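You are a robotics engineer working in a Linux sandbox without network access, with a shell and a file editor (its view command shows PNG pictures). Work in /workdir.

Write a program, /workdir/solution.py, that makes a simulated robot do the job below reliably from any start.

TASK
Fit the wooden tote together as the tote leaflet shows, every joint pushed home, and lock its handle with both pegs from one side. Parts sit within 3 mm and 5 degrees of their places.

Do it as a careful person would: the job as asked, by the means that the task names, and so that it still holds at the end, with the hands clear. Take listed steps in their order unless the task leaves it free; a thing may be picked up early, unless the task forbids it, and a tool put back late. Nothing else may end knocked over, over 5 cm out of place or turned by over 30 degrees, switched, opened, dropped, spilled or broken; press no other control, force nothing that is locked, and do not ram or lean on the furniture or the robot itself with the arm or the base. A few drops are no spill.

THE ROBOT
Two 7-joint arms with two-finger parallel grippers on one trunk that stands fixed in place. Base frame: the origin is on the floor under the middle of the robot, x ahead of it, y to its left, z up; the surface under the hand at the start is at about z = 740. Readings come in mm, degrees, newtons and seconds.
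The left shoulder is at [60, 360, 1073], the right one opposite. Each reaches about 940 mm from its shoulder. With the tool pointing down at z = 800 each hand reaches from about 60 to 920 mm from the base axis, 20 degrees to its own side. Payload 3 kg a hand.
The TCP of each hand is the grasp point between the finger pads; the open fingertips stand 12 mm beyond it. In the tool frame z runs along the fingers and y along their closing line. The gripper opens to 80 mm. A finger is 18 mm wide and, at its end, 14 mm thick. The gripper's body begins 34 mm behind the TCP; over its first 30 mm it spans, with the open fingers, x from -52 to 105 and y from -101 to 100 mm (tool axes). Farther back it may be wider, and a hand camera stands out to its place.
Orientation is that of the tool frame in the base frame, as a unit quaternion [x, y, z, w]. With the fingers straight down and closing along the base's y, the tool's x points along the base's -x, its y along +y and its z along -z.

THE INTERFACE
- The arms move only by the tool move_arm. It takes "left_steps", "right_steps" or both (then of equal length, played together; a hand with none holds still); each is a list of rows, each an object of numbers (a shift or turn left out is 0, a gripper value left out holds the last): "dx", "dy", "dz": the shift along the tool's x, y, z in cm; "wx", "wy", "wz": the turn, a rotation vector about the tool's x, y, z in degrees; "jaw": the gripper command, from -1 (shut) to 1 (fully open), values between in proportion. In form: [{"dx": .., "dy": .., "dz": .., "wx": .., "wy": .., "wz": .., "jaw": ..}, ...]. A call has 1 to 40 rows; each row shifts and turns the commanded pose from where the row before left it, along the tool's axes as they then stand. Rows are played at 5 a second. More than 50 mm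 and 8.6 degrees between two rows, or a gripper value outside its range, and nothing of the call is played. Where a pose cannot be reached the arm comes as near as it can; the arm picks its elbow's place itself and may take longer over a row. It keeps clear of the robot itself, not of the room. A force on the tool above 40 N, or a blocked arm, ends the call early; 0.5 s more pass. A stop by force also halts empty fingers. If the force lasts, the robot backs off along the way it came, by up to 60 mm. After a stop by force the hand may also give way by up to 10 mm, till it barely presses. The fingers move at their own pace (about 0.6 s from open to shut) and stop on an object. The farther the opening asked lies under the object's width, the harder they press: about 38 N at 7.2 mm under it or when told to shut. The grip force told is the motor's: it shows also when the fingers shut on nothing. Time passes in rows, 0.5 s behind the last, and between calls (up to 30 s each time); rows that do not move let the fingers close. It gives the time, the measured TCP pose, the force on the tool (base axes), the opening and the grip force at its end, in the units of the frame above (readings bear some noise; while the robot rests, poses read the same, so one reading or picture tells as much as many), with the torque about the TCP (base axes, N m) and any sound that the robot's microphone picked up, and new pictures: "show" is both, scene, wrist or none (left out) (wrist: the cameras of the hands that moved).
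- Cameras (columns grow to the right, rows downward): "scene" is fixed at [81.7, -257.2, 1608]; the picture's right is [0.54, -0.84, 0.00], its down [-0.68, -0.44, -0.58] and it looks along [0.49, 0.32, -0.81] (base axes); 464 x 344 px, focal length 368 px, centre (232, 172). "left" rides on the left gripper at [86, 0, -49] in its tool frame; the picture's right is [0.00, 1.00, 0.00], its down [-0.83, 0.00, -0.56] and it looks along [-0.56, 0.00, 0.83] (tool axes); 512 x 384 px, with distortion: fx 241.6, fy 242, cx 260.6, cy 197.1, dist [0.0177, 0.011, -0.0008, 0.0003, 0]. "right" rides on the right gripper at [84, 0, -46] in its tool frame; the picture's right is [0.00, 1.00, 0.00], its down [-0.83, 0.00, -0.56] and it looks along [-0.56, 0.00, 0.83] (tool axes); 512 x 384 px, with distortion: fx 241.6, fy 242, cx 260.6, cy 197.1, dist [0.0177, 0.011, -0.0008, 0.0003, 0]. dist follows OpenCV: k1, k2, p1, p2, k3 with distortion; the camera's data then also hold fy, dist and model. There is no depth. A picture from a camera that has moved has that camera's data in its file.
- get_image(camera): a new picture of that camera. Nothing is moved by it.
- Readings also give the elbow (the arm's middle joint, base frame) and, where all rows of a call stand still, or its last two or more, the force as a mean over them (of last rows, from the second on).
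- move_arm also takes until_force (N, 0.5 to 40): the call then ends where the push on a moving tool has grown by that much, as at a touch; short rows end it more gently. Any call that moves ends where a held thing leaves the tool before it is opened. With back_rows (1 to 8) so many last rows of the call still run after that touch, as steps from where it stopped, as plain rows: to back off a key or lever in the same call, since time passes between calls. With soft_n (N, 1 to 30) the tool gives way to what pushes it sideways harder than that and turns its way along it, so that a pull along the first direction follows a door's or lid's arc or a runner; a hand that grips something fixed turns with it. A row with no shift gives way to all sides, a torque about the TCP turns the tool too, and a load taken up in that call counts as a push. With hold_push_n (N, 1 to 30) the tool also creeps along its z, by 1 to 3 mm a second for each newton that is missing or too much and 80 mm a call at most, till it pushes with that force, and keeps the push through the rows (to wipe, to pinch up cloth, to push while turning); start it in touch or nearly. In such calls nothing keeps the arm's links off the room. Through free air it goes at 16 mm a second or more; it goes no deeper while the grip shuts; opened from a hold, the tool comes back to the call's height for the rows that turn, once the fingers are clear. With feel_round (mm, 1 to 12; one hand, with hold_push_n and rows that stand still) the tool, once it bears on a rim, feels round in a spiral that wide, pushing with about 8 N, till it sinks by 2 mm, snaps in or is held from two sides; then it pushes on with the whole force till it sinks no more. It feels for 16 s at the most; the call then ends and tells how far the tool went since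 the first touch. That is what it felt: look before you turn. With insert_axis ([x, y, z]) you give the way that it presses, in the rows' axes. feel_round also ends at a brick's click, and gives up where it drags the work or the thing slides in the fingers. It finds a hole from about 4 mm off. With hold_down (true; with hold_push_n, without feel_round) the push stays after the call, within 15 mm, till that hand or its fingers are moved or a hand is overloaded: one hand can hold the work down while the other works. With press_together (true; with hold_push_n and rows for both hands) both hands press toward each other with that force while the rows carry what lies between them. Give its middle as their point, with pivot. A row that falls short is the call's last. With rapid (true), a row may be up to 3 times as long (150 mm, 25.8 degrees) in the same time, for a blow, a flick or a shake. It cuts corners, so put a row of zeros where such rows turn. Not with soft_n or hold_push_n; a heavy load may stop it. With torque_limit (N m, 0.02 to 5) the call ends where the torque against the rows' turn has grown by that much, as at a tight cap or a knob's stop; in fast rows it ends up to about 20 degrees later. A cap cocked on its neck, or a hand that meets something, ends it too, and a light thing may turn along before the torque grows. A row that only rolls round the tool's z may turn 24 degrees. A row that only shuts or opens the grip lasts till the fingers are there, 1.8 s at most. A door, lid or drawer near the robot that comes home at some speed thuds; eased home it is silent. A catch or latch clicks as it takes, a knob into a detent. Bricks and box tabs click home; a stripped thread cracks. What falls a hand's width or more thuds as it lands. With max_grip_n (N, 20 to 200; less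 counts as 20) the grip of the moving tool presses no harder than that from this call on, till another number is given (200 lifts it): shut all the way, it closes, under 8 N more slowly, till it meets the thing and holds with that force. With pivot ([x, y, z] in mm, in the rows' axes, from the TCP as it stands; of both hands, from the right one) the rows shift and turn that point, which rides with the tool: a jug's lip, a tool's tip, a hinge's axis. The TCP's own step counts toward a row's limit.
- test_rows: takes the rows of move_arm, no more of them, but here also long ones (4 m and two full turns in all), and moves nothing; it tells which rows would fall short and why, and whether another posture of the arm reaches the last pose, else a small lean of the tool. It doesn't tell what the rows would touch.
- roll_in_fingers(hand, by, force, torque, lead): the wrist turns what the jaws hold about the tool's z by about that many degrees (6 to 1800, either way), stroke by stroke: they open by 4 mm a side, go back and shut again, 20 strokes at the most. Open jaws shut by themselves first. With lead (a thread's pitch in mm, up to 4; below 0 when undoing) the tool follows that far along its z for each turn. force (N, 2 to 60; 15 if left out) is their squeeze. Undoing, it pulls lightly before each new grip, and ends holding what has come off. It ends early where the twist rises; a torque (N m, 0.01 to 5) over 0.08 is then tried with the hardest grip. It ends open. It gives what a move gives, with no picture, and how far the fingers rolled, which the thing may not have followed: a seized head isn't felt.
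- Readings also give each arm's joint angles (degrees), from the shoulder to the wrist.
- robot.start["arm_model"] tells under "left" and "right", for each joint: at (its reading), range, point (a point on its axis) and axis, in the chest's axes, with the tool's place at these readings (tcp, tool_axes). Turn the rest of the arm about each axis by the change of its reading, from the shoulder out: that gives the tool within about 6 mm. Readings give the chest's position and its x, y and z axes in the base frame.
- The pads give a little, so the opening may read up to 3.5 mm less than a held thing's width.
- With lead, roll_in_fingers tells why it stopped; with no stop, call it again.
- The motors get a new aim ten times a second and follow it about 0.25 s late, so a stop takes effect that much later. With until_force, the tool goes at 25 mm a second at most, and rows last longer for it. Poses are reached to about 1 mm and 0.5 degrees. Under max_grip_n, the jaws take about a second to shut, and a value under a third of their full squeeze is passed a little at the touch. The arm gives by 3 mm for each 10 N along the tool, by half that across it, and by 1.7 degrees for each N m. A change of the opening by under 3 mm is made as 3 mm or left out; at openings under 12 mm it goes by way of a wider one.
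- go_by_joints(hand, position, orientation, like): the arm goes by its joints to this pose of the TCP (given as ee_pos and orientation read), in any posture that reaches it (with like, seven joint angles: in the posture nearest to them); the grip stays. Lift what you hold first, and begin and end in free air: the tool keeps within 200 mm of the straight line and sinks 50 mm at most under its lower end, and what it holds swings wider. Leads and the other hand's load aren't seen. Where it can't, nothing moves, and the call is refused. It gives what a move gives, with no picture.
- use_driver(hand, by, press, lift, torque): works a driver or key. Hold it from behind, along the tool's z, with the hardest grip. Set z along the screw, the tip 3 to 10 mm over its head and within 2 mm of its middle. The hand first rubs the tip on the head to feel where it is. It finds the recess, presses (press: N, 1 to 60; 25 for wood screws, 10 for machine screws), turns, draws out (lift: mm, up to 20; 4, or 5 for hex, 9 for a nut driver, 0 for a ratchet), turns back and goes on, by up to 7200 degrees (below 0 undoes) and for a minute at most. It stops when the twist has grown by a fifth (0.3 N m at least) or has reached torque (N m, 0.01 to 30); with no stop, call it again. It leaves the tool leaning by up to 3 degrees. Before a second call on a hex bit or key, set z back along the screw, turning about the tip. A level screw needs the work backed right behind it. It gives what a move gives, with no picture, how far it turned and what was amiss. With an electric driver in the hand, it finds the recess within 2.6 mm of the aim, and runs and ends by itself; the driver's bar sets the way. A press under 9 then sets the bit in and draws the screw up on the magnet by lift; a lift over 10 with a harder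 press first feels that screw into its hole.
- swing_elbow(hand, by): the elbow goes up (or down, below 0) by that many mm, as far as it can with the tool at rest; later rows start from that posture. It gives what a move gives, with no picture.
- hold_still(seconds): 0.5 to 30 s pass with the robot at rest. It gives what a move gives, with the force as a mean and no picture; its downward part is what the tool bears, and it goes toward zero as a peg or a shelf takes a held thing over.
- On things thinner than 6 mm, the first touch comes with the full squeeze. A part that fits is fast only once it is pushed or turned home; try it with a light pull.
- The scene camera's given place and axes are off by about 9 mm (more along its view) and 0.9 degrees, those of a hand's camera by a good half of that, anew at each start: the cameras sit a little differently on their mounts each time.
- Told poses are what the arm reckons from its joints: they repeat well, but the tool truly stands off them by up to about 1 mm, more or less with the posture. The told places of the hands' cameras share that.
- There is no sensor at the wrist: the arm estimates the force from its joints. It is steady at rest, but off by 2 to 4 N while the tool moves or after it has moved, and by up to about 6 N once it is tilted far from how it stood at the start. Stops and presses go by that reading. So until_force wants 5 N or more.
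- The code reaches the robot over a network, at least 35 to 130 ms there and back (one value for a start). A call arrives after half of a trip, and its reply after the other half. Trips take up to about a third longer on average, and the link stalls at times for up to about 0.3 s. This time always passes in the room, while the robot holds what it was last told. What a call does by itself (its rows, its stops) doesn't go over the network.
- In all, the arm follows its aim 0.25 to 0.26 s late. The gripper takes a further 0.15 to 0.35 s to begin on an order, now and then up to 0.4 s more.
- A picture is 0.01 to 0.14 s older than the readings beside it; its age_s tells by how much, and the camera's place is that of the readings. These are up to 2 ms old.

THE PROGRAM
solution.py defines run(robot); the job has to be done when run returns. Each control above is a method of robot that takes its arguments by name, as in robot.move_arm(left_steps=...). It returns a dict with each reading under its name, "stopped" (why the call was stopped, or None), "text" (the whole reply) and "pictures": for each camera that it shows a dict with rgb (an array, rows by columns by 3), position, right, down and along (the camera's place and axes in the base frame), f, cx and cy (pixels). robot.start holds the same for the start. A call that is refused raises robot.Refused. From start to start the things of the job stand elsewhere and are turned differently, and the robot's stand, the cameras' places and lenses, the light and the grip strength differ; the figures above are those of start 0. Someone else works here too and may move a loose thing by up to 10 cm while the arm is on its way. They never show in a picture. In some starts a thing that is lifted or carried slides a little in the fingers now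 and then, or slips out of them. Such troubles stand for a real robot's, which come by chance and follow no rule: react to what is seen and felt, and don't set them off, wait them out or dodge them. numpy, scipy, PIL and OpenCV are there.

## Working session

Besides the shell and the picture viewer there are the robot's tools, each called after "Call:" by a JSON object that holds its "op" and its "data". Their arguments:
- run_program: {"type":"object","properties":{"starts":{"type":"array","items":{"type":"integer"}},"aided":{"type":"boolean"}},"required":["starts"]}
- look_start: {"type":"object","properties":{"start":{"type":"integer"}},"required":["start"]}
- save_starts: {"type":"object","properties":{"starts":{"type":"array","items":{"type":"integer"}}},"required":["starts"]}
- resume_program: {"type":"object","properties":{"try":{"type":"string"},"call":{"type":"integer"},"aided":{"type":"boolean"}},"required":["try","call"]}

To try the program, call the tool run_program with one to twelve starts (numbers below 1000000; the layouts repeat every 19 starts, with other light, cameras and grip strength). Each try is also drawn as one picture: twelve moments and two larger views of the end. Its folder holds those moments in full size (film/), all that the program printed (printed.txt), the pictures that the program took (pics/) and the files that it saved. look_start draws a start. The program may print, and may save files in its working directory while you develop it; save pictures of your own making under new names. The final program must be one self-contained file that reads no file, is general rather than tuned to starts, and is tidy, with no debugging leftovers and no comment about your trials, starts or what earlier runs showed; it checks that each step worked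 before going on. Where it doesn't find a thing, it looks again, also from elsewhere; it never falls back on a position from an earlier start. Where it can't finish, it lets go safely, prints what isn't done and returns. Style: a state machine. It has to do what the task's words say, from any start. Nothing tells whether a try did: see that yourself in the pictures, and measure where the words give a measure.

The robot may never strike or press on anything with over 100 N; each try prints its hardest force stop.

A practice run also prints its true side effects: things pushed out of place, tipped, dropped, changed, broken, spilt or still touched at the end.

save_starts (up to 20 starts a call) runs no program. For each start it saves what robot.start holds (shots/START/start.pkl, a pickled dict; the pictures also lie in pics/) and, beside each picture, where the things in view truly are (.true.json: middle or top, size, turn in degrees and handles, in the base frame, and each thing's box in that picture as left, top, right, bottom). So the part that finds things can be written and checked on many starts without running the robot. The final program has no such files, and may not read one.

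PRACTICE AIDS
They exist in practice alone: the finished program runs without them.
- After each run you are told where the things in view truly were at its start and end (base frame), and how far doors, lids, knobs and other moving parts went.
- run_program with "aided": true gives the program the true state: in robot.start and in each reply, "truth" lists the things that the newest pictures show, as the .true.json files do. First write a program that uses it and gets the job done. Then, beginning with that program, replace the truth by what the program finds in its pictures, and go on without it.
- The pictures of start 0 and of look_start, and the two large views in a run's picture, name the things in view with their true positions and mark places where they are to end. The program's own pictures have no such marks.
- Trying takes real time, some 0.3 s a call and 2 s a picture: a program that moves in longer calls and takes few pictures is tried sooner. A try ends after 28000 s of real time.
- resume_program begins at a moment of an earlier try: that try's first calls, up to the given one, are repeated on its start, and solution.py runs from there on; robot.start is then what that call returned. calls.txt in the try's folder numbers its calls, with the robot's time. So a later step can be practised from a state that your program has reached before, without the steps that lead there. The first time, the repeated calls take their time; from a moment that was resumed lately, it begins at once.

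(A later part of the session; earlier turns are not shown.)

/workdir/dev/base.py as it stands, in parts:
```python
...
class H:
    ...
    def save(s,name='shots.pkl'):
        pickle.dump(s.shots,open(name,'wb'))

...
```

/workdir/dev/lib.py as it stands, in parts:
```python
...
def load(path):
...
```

Call:
{"op": "run_program", "data": {"starts": [160,161,162,163,164,165,166,167,168,169,170,171]}}

```text
start 160: the program ran to its end; ended at 719 s after 506 calls; force stops 0; side effects: none; picture: runs/065_start160/film.png
truly, at the start (base frame, mm): tote floor middle [600.0, 164.0, 749.0], turned 47.0 degrees; tote end middle [646.0, 514.0, 819.0], turned -19.0 degrees; tote side middle [696.0, -153.0, 788.0], turned -91.0 degrees; tote divider middle [612.0, 416.0, 788.0], turned -19.0 degrees; locking peg middle [519.0, -82.0, 760.0], turned 72.0 degrees; tote end middle [629.0, 465.0, 819.0], turned -19.0 degrees; tote side middle [748.0, -154.0, 788.0], turned -91.0 degrees; tote divider middle [595.0, 369.0, 788.0], turned -19.0 degrees; locking peg middle [504.0, -128.0, 760.0], turned 72.0 degrees; tote lid middle [805.0, 346.0, 756.0], turned -5.0 degrees; tote handle middle [818.0, -38.0, 755.0], turned -89.0 degrees; long board stand middle [620.0, 441.0, 758.0], turned -109.0 degrees; peg rest middle [514.0, -106.0, 750.0], turned -108.0 degrees; short board stand middle [722.0, -153.0, 758.0], turned -1.0 degrees; wing nut middle [609.0, -430.0, 752.0], turned 110.0 degrees; round spacer middle [682.0, -435.0, 750.0], turned 90.0 degrees
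truly, at the end (base frame, mm): tote floor middle [601.0, 164.0, 749.0], turned 47.0 degrees; tote end middle [670.0, 237.0, 817.0], turned 137.0 degrees; tote side middle [637.0, 130.0, 786.0], turned 47.0 degrees; tote divider middle [575.0, 136.0, 786.0], turned -43.0 degrees; locking peg middle [527.0, 95.0, 877.0], turned 47.0 degrees; tote end middle [532.0, 91.0, 817.0], turned 137.0 degrees; tote side middle [565.0, 199.0, 786.0], turned -133.0 degrees; tote divider middle [627.0, 192.0, 786.0], turned 137.0 degrees; locking peg middle [665.0, 240.0, 877.0], turned 47.0 degrees; tote lid middle [600.0, 164.0, 824.0], turned 47.0 degrees; tote handle middle [601.0, 163.0, 878.0], turned -133.0 degrees

start 161: the program ran to its end; ended at 870 s after 604 calls; force stops 0; side effects: none; picture: runs/065_start161/film.png
truly, at the start (base frame, mm): tote floor middle [495.0, 185.0, 749.0], turned -5.0 degrees; tote end middle [639.0, 511.0, 819.0], turned 5.0 degrees; tote side middle [641.0, -120.0, 788.0], turned -90.0 degrees; tote divider middle [647.0, 408.0, 788.0], turned 5.0 degrees; locking peg middle [515.0, -43.0, 760.0], turned 70.0 degrees; tote end middle [643.0, 460.0, 819.0], turned 5.0 degrees; tote side middle [693.0, -120.0, 788.0], turned -90.0 degrees; tote divider middle [652.0, 358.0, 788.0], turned 5.0 degrees; locking peg middle [498.0, -89.0, 760.0], turned 70.0 degrees; tote lid middle [757.0, 163.0, 756.0], turned -33.0 degrees; tote handle middle [784.0, -69.0, 755.0], turned 100.0 degrees; wing nut middle [559.0, -380.0, 752.0], turned 110.0 degrees; round spacer middle [632.0, -385.0, 750.0], turned 90.0 degrees; wing nut middle [559.0, -455.0, 752.0], turned 110.0 degrees; round spacer middle [702.0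, -385.0, 750.0], turned 90.0 degrees; round spacer middle [632.0, -455.0, 750.0], turned 90.0 degrees
truly, at the end (base frame, mm): tote floor middle [497.0, 186.0, 749.0], turned -5.0 degrees; tote end middle [597.0, 178.0, 817.0], turned 85.0 degrees; tote side middle [501.0, 236.0, 786.0], turned 175.0 degrees; tote divider middle [459.0, 189.0, 786.0], turned -95.0 degrees; locking peg middle [597.0, 172.0, 877.0], turned 175.0 degrees; tote end middle [397.0, 194.0, 817.0], turned -95.0 degrees; tote side middle [493.0, 136.0, 786.0], turned -5.0 degrees; tote divider middle [535.0, 182.0, 786.0], turned -95.0 degrees; locking peg middle [397.0, 188.0, 877.0], turned 175.0 degrees; tote lid middle [497.0, 185.0, 824.0], turned -5.0 degrees; tote handle middle [498.0, 186.0, 878.0], turned -5.0 degrees; wing nut middle [559.0, -455.0, 752.0], turned 110.0 degrees; wing nut middle [559.0, -380.0, 752.0], turned 110.0 degrees

start 162: the program ran to its end; ended at 741 s after 519 calls; force stops 0; side effects: none; picture: runs/065_start162/film.png
truly, at the start (base frame, mm): tote floor middle [455.0, 157.0, 749.0], turned 11.0 degrees; tote end middle [587.0, 451.0, 819.0], turned -26.0 degrees; tote side middle [645.0, -102.0, 788.0], turned -90.0 degrees; tote divider middle [542.0, 358.0, 788.0], turned -26.0 degrees; locking peg middle [565.0, -55.0, 760.0], turned 68.0 degrees; tote end middle [565.0, 405.0, 819.0], turned -26.0 degrees; tote side middle [697.0, -102.0, 788.0], turned -90.0 degrees; tote divider middle [520.0, 313.0, 788.0], turned -26.0 degrees; locking peg middle [546.0, -101.0, 760.0], turned 68.0 degrees; tote lid middle [776.0, 340.0, 756.0], turned 10.0 degrees; tote handle middle [757.0, 54.0, 755.0], turned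 -93.0 degrees; long board stand middle [554.0, 382.0, 758.0], turned -116.0 degrees; wing nut middle [559.0, -330.0, 752.0], turned 110.0 degrees; round spacer middle [632.0, -335.0, 750.0], turned 90.0 degrees; peg rest middle [558.0, -79.0, 750.0], turned -112.0 degrees; short board stand middle [671.0, -102.0, 758.0], turned 0.0 degrees
truly, at the end (base frame, mm): tote floor middle [456.0, 156.0, 749.0], turned 11.0 degrees; tote end middle [358.0, 137.0, 817.0], turned -79.0 degrees; tote side middle [466.0, 107.0, 786.0], turned 11.0 degrees; tote divider middle [419.0, 149.0, 786.0], turned -79.0 degrees; locking peg middle [356.0, 143.0, 877.0], turned 11.0 degrees; tote end middle [555.0, 175.0, 817.0], turned -79.0 degrees; tote side middle [446.0, 205.0, 786.0], turned -169.0 degrees; tote divider middle [493.0, 163.0, 786.0], turned 101.0 degrees; locking peg middle [553.0, 181.0, 878.0], turned 11.0 degrees; tote lid middle [456.0, 155.0, 824.0], turned 11.0 degrees; tote handle middle [455.0, 156.0, 878.0], turned -169.0 degrees; wing nut middle [559.0, -405.0, 752.0], turned 110.0 degrees

start 163: the program ran to its end; ended at 773 s after 559 calls; force stops 0; side effects: none; picture: runs/065_start163/film.png
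truly, at the start (base frame, mm): tote floor middle [624.0, 82.0, 749.0], turned -89.0 degrees; tote end middle [609.0, 436.0, 819.0], turned 26.0 degrees; tote side middle [700.0, -224.0, 788.0], turned -112.0 degrees; tote divider middle [654.0, 342.0, 788.0], turned 26.0 degrees; locking peg middle [519.0, -197.0, 760.0], turned 97.0 degrees; tote end middle [631.0, 389.0, 819.0], turned 26.0 degrees; tote side middle [748.0, -243.0, 788.0], turned -112.0 degrees; tote divider middle [676.0, 297.0, 788.0], turned 26.0 degrees; locking peg middle [525.0, -246.0, 760.0], turned 97.0 degrees; tote lid middle [774.0, 141.0, 756.0], turned -17.0 degrees; tote handle middle [444.0, 66.0, 755.0], turned -70.0 degrees; long board stand middle [642.0, 367.0, 758.0], turned -64.0 degrees; tote leaflet middle [952.0, 74.0, 873.0], turned -90.0 degrees; peg rest middle [525.0, -221.0, 750.0], turned -83.0 degrees; wing nut middle [559.0, -480.0, 752.0], turned 110.0 degrees; round spacer middle [632.0, -485.0, 750.0], turned 90.0 degrees
truly, at the end (base frame, mm): tote floor middle [629.0, 82.0, 749.0], turned -90.0 degrees; tote end middle [629.0, 182.0, 817.0], turned 0.0 degrees; tote side middle [679.0, 82.0, 786.0], turned -90.0 degrees; tote divider middle [629.0, 120.0, 786.0], turned 0.0 degrees; locking peg middle [624.0, -18.0, 877.0], turned 90.0 degrees; tote end middle [630.0, -18.0, 817.0], turned 0.0 degrees; tote side middle [579.0, 82.0, 786.0], turned -90.0 degrees; tote divider middle [629.0, 44.0, 786.0], turned -180.0 degrees; locking peg middle [623.0, 182.0, 877.0], turned 90.0 degrees; tote lid middle [629.0, 83.0, 824.0], turned 90.0 degrees; tote handle middle [629.0, 82.0, 878.0], turned -90.0 degrees

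start 164: the program ran to its end; ended at 762 s after 540 calls; force stops 0; side effects: none; picture: runs/065_start164/film.png
truly, at the start (base frame, mm): tote floor middle [491.0, 181.0, 749.0], turned -59.0 degrees; tote end middle [605.0, 529.0, 819.0], turned -2.0 degrees; tote side middle [649.0, -110.0, 788.0], turned -87.0 degrees; tote divider middle [601.0, 425.0, 788.0], turned -2.0 degrees; locking peg middle [533.0, -162.0, 760.0], turned 83.0 degrees; tote end middle [603.0, 477.0, 819.0], turned -2.0 degrees; tote side middle [700.0, -107.0, 788.0], turned -87.0 degrees; tote divider middle [600.0, 375.0, 788.0], turned -2.0 degrees; locking peg middle [527.0, -211.0, 760.0], turned 83.0 degrees; tote lid middle [719.0, 165.0, 756.0], turned -64.0 degrees; tote handle middle [778.0, -58.0, 755.0], turned 90.0 degrees; peg rest middle [533.0, -187.0, 750.0], turned -97.0 degrees; short board stand middle [674.0, -109.0, 758.0], turned 3.0 degrees; wing nut middle [559.0, -380.0, 752.0], turned 110.0 degrees; round spacer middle [632.0, -385.0, 750.0], turned 90.0 degrees; long board stand middle [602.0, 452.0, 758.0], turned -92.0 degrees
truly, at the end (base frame, mm): tote floor middle [492.0, 181.0, 749.0], turned -59.0 degrees; tote end middle [440.0, 267.0, 817.0], turned -149.0 degrees; tote side middle [534.0, 207.0, 786.0], turned -59.0 degrees; tote divider middle [512.0, 149.0, 786.0], turned 32.0 degrees; tote end middle [544.0, 95.0, 817.0], turned -149.0 degrees; tote side middle [449.0, 155.0, 786.0], turned -59.0 degrees; tote divider middle [472.0, 214.0, 786.0], turned 32.0 degrees; locking peg middle [445.0, 269.0, 877.0], turned -59.0 degrees; tote lid middle [492.0, 181.0, 824.0], turned -59.0 degrees; tote handle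 middle [492.0, 181.0, 878.0], turned 121.0 degrees; wing nut middle [559.0, -455.0, 752.0], turned 110.0 degrees; wing nut middle [559.0, -380.0, 752.0], turned 110.0 degrees
Trouble: the end slipped out of the fingers.

start 165: the program ran to its end; ended at 1283 s after 804 calls; force stops 0; side effects: none; picture: runs/065_start165/film.png
truly, at the start (base frame, mm): tote floor middle [529.0, 172.0, 749.0], turned -146.0 degrees; tote end middle [647.0, 535.0, 819.0], turned 18.0 degrees; tote side middle [652.0, -161.0, 788.0], turned -96.0 degrees; tote divider middle [678.0, 436.0, 788.0], turned 18.0 degrees; locking peg middle [566.0, -159.0, 760.0], turned 72.0 degrees; tote end middle [662.0, 485.0, 819.0], turned 18.0 degrees; tote side middle [704.0, -167.0, 788.0], turned -96.0 degrees; tote divider middle [693.0, 388.0, 788.0], turned 18.0 degrees; locking peg middle [551.0, -205.0, 760.0], turned 72.0 degrees; tote lid middle [761.0, 211.0, 756.0], turned -13.0 degrees; tote handle middle [792.0, -25.0, 755.0], turned -85.0 degrees; wing nut middle [559.0, -380.0, 752.0], turned 110.0 degrees; peg rest middle [562.0, -183.0, 750.0], turned -108.0 degrees; round spacer middle [632.0, -385.0, 750.0], turned 90.0 degrees; tote leaflet middle [941.0, 160.0, 873.0], turned -90.0 degrees; short board stand middle [678.0, -164.0, 758.0], turned -6.0 degrees
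truly, at the end (base frame, mm): tote floor middle [530.0, 171.0, 749.0], turned -146.0 degrees; tote end middle [614.0, 227.0, 817.0], turned -56.0 degrees; tote side middle [503.0, 213.0, 786.0], turned 34.0 degrees; tote divider middle [562.0, 193.0, 786.0], turned -56.0 degrees; locking peg middle [444.0, 120.0, 877.0], turned 34.0 degrees; tote end middle [447.0, 115.0, 817.0], turned -56.0 degrees; tote side middle [559.0, 130.0, 786.0], turned -146.0 degrees; tote divider middle [499.0, 150.0, 786.0], turned -56.0 degrees; locking peg middle [610.0, 232.0, 877.0], turned 34.0 degrees; tote lid middle [531.0, 172.0, 824.0], turned 34.0 degrees; tote handle middle [530.0, 171.0, 878.0], turned -146.0 degrees; wing nut middle [559.0, -455.0, 752.0], turned 110.0 degrees; wing nut middle [559.0, -380.0, 752.0], turned 110.0 degrees
Trouble: the end slipped out of the fingers.
Trouble: the side did not go in.
Trouble: the handle slipped out of the fingers.

start 166: the program ran to its end; ended at 737 s after 516 calls; force stops 0; side effects: none; picture: runs/065_start166/film.png
truly, at the start (base frame, mm): tote floor middle [529.0, 81.0, 749.0], turned 147.0 degrees; tote end middle [596.0, 418.0, 819.0], turned -25.0 degrees; tote side middle [649.0, -163.0, 788.0], turned -88.0 degrees; tote divider middle [551.0, 324.0, 788.0], turned -25.0 degrees; locking peg middle [535.0, -133.0, 760.0], turned 57.0 degrees; tote end middle [574.0, 371.0, 819.0], turned -25.0 degrees; tote side middle [701.0, -162.0, 788.0], turned -88.0 degrees; tote divider middle [530.0, 279.0, 788.0], turned -25.0 degrees; locking peg middle [509.0, -174.0, 760.0], turned 57.0 degrees; tote lid middle [739.0, 274.0, 756.0], turned -4.0 degrees; tote handle middle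 [815.0, -31.0, 755.0], turned -92.0 degrees; long board stand middle [563.0, 349.0, 758.0], turned -115.0 degrees; wing nut middle [559.0, -430.0, 752.0], turned 110.0 degrees; short board stand middle [675.0, -163.0, 758.0], turned 2.0 degrees; peg rest middle [525.0, -155.0, 750.0], turned -123.0 degrees; round spacer middle [632.0, -435.0, 750.0], turned 90.0 degrees
truly, at the end (base frame, mm): tote floor middle [531.0, 82.0, 749.0], turned 147.0 degrees; tote end middle [447.0, 137.0, 817.0], turned -123.0 degrees; tote side middle [503.0, 40.0, 786.0], turned -33.0 degrees; tote divider middle [499.0, 103.0, 786.0], turned 56.0 degrees; locking peg middle [444.0, 132.0, 877.0], turned 146.0 degrees; tote end middle [615.0, 27.0, 817.0], turned 57.0 degrees; tote side middle [558.0, 123.0, 786.0], turned 147.0 degrees; tote divider middle [563.0, 61.0, 786.0], turned -123.0 degrees; locking peg middle [611.0, 22.0, 877.0], turned 146.0 degrees; tote lid middle [531.0, 83.0, 824.0], turned -33.0 degrees; tote handle middle [532.0, 82.0, 878.0], turned -34.0 degrees; wing nut middle [559.0, -430.0, 752.0], turned 110.0 degrees

start 167: the program ran to its end; ended at 806 s after 524 calls; force stops 0; side effects: none; picture: runs/065_start167/film.png
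truly, at the start (base frame, mm): tote floor middle [700.0, 171.0, 749.0], turned -90.0 degrees; tote end middle [648.0, 501.0, 819.0], turned -33.0 degrees; tote side middle [705.0, -153.0, 788.0], turned -93.0 degrees; tote divider middle [592.0, 414.0, 788.0], turned -33.0 degrees; locking peg middle [597.0, -108.0, 760.0], turned 79.0 degrees; tote end middle [620.0, 457.0, 819.0], turned -33.0 degrees; tote side middle [757.0, -156.0, 788.0], turned -93.0 degrees; tote divider middle [565.0, 372.0, 788.0], turned -33.0 degrees; locking peg middle [588.0, -156.0, 760.0], turned 79.0 degrees; tote lid middle [832.0, 240.0, 756.0], turned 0.0 degrees; tote handle middle [503.0, 61.0, 755.0], turned -88.0 degrees; peg rest middle [595.0, -133.0, 750.0], turned -101.0 degrees; short board stand middle [731.0, -155.0, 758.0], turned -3.0 degrees; wing nut middle [609.0, -380.0, 752.0], turned 110.0 degrees; round spacer middle [682.0, -385.0, 750.0], turned 90.0 degrees; long board stand middle [607.0, 436.0, 758.0], turned -123.0 degrees
truly, at the end (base frame, mm): tote floor middle [629.0, 141.0, 749.0], turned -86.0 degrees; tote end middle [636.0, 41.0, 817.0], turned -176.0 degrees; tote side middle [679.0, 144.0, 786.0], turned -86.0 degrees; tote divider middle [631.0, 103.0, 786.0], turned 4.0 degrees; locking peg middle [629.0, 41.0, 878.0], turned 94.0 degrees; tote end middle [623.0, 241.0, 817.0], turned -176.0 degrees; tote side middle [579.0, 138.0, 786.0], turned -86.0 degrees; tote divider middle [626.0, 179.0, 786.0], turned -176.0 degrees; locking peg middle [617.0, 241.0, 877.0], turned 94.0 degrees; tote lid middle [629.0, 141.0, 824.0], turned -86.0 degrees; tote handle middle [629.0, 142.0, 878.0], turned -86.0 degrees

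start 168: the program ran to its end; ended at 867 s after 598 calls; force stops 0; side effects: none; picture: runs/065_start168/film.png
truly, at the start (base frame, mm): tote floor middle [530.0, 275.0, 749.0], turned 6.0 degrees; tote end middle [597.0, 576.0, 819.0], turned 31.0 degrees; tote side middle [695.0, -116.0, 788.0], turned -92.0 degrees; tote divider middle [650.0, 487.0, 788.0], turned 31.0 degrees; locking peg middle [580.0, -87.0, 760.0], turned 52.0 degrees; tote end middle [624.0, 532.0, 819.0], turned 31.0 degrees; tote side middle [747.0, -118.0, 788.0], turned -92.0 degrees; tote divider middle [676.0, 444.0, 788.0], turned 31.0 degrees; locking peg middle [550.0, -126.0, 760.0], turned 52.0 degrees; tote lid middle [768.0, 334.0, 756.0], turned -98.0 degrees; tote handle middle [826.0, 92.0, 755.0], turned -86.0 degrees; peg rest middle [568.0, -108.0, 750.0], turned -128.0 degrees; short board stand middle [721.0, -117.0, 758.0], turned -2.0 degrees; wing nut middle [609.0, -330.0, 752.0], turned 110.0 degrees; round spacer middle [682.0, -335.0, 750.0], turned 90.0 degrees; wing nut middle [609.0, -405.0, 752.0], turned 110.0 degrees
truly, at the end (base frame, mm): tote floor middle [532.0, 276.0, 749.0], turned 6.0 degrees; tote end middle [633.0, 286.0, 817.0], turned 96.0 degrees; tote side middle [528.0, 326.0, 786.0], turned -175.0 degrees; tote divider middle [495.0, 272.0, 786.0], turned -84.0 degrees; tote end middle [433.0, 267.0, 817.0], turned 96.0 degrees; tote side middle [538.0, 227.0, 786.0], turned 5.0 degrees; tote divider middle [570.0, 280.0, 786.0], turned -84.0 degrees; tote lid middle [532.0, 276.0, 824.0], turned 6.0 degrees; tote handle middle [532.0, 277.0, 878.0], turned -175.0 degrees

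start 169: the program ran to its end; ended at 757 s after 516 calls; force stops 0; side effects: none; picture: runs/065_start169/film.png
truly, at the start (base frame, mm): tote floor middle [527.0, 168.0, 749.0], turned 97.0 degrees; tote end middle [610.0, 504.0, 819.0], turned -23.0 degrees; tote side middle [658.0, -144.0, 788.0], turned -87.0 degrees; tote divider middle [570.0, 408.0, 788.0], turned -23.0 degrees; locking peg middle [464.0, -51.0, 760.0], turned 59.0 degrees; tote end middle [590.0, 456.0, 819.0], turned -23.0 degrees; tote side middle [710.0, -142.0, 788.0], turned -87.0 degrees; tote divider middle [551.0, 362.0, 788.0], turned -23.0 degrees; locking peg middle [439.0, -93.0, 760.0], turned 59.0 degrees; tote lid middle [754.0, 235.0, 756.0], turned -6.0 degrees; tote handle middle [781.0, -115.0, 755.0], turned -83.0 degrees; wing nut middle [559.0, -380.0, 752.0], turned 110.0 degrees; round spacer middle [632.0, -385.0, 750.0], turned 90.0 degrees; wing nut middle [559.0, -455.0, 752.0], turned 110.0 degrees; round spacer middle [702.0, -385.0, 750.0], turned 90.0 degrees; round spacer middle [632.0, -455.0, 750.0], turned 90.0 degrees
truly, at the end (base frame, mm): tote floor middle [556.0, 171.0, 749.0], turned 97.0 degrees; tote end middle [545.0, 270.0, 817.0], turned 7.0 degrees; tote side middle [506.0, 165.0, 786.0], turned -83.0 degrees; tote divider middle [551.0, 209.0, 786.0], turned 7.0 degrees; locking peg middle [562.0, 71.0, 877.0], turned 97.0 degrees; tote end middle [568.0, 71.0, 817.0], turned 7.0 degrees; tote side middle [606.0, 177.0, 786.0], turned -83.0 degrees; tote divider middle [560.0, 133.0, 786.0], turned -173.0 degrees; locking peg middle [538.0, 270.0, 877.0], turned 97.0 degrees; tote lid middle [556.0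, 171.0, 824.0], turned -83.0 degrees; tote handle middle [557.0, 171.0, 878.0], turned -83.0 degrees; wing nut middle [559.0, -455.0, 752.0], turned 110.0 degrees; wing nut middle [559.0, -380.0, 752.0], turned 110.0 degrees

start 170: the program ran to its end; ended at 1047 s after 737 calls; force stops 0; side effects: none; picture: runs/065_start170/film.png
truly, at the start (base frame, mm): tote floor middle [546.0, 217.0, 749.0], turned -164.0 degrees; tote end middle [604.0, 528.0, 819.0], turned 2.0 degrees; tote side middle [654.0, -130.0, 788.0], turned -89.0 degrees; tote divider middle [608.0, 424.0, 788.0], turned 2.0 degrees; locking peg middle [543.0, -86.0, 760.0], turned 86.0 degrees; tote end middle [606.0, 476.0, 819.0], turned 2.0 degrees; tote side middle [706.0, -129.0, 788.0], turned -89.0 degrees; tote divider middle [610.0, 374.0, 788.0], turned 2.0 degrees; locking peg middle [540.0, -134.0, 760.0], turned 86.0 degrees; tote lid middle [779.0, 329.0, 756.0], turned 1.0 degrees; tote handle middle [790.0, -4.0, 755.0], turned -96.0 degrees; short board stand middle [680.0, -129.0, 758.0], turned 1.0 degrees; round spacer middle [632.0, -385.0, 750.0], turned 90.0 degrees; long board stand middle [607.0, 451.0, 758.0], turned -88.0 degrees; round spacer middle [702.0, -385.0, 750.0], turned 90.0 degrees; wing nut middle [559.0, -380.0, 752.0], turned 110.0 degrees
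truly, at the end (base frame, mm): tote floor middle [550.0, 216.0, 749.0], turned -164.0 degrees; tote end middle [647.0, 244.0, 817.0], turned -74.0 degrees; tote side middle [537.0, 265.0, 786.0], turned -164.0 degrees; tote divider middle [514.0, 206.0, 786.0], turned -74.0 degrees; tote end middle [454.0, 189.0, 817.0], turned -74.0 degrees; tote side middle [564.0, 168.0, 786.0], turned -164.0 degrees; tote divider middle [587.0, 227.0, 786.0], turned -74.0 degrees; locking peg middle [649.0, 238.0, 878.0], turned -164.0 degrees; tote lid middle [550.0, 216.0, 824.0], turned 15.0 degrees; tote handle middle [551.0, 217.0, 878.0], turned -164.0 degrees; wing nut middle [559.0, -455.0, 752.0], turned 110.0 degrees; wing nut middle [559.0, -380.0, 752.0], turned 110.0 degrees
Trouble: the peg did not go in.

start 171: the program ran to its end; ended at 822 s after 540 calls; force stops 0; side effects: none; picture: runs/065_start171/film.png
truly, at the start (base frame, mm): tote floor middle [545.0, 139.0, 749.0], turned -162.0 degrees; tote end middle [640.0, 558.0, 819.0], turned -26.0 degrees; tote side middle [651.0, -138.0, 788.0], turned -87.0 degrees; tote divider middle [594.0, 465.0, 788.0], turned -26.0 degrees; locking peg middle [466.0, -100.0, 760.0], turned 88.0 degrees; tote end middle [617.0, 511.0, 819.0], turned -26.0 degrees; tote side middle [703.0, -136.0, 788.0], turned -87.0 degrees; tote divider middle [572.0, 420.0, 788.0], turned -26.0 degrees; locking peg middle [465.0, -149.0, 760.0], turned 88.0 degrees; tote lid middle [759.0, 242.0, 756.0], turned 6.0 degrees; tote handle middle [776.0, -18.0, 755.0], turned 90.0 degrees; wing nut middle [559.0, -380.0, 752.0], turned 110.0 degrees; round spacer middle [632.0, -385.0, 750.0],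 turned 90.0 degrees; round spacer middle [702.0, -385.0, 750.0], turned 90.0 degrees; round spacer middle [632.0, -455.0, 750.0], turned 90.0 degrees; wing nut middle [559.0, -455.0, 752.0], turned 110.0 degrees
truly, at the end (base frame, mm): tote floor middle [546.0, 138.0, 749.0], turned -162.0 degrees; tote end middle [642.0, 169.0, 817.0], turned 108.0 degrees; tote side middle [531.0, 185.0, 786.0], turned -162.0 degrees; tote divider middle [582.0, 150.0, 786.0], turned -72.0 degrees; locking peg middle [450.0, 112.0, 877.0], turned 19.0 degrees; tote end middle [452.0, 106.0, 817.0], turned 108.0 degrees; tote side middle [562.0, 90.0, 786.0], turned -162.0 degrees; tote divider middle [510.0, 126.0, 786.0], turned -72.0 degrees; locking peg middle [640.0, 175.0, 877.0], turned 18.0 degrees; tote lid middle [546.0, 138.0, 824.0], turned 19.0 degrees; tote handle middle [547.0, 138.0, 878.0], turned 18.0 degrees; wing nut middle [559.0, -455.0, 752.0], turned 110.0 degrees; wing nut middle [559.0, -380.0, 752.0], turned 110.0 degrees
Trouble: the end slipped out of the fingers.
```

```bash
cd /workdir && cat > dev/pegpics.py <<'E'
import sys, glob, json
from PIL import Image, ImageDraw
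run, starts = sys.argv[1], sys.argv[2:]
W=Image.new('RGB',(300*5,225*len(starts)))
for r,s in enumerate(starts):
    fs=sorted(glob.glob(f'runs/{run}_start{s}/pics/*.png'), key=lambda f:int(f.split('/')[-1].split('_')[0]))
    nums=[int(f.split('/')[-1].split('_')[0]) for f in fs]
    idx=[i for i in range(1,len(nums)) if nums[i]-nums[i-1]>22][-4:]
    print(s,[nums[i] for i in idx], nums[-1])
    for k,i in enumerate(idx):
        im=Image.open(fs[i]).convert('RGB').resize((300,225),Image.LANCZOS)
        j=json.load(open(fs[i][:-4]+'.json'))
        ImageDraw.Draw(im).text((4,4),f"{s} {fs[i].split('/')[-1]} {[round(x) for x in j['position']]}",fill=(255,255,0))
        W.paste(im,(300*k,225*r))
    im=Image.open(sorted(glob.glob(f'runs/{run}_start{s}/film/*.png'))[-1]); w,h=im.size
    W.paste(im.crop((int(w*.25),int(h*.3),int(w*.67),int(h*.8))).resize((300,225),Image.LANCZOS),(1200,225*r))
W.save('tmp/pegpics.png')
E
python dev/pegpics.py 065 164 168 170
```

```text
164 [511, 589] 589
168 [481, 597, 621, 647] 647
170 [651, 677, 763, 789] 789
```

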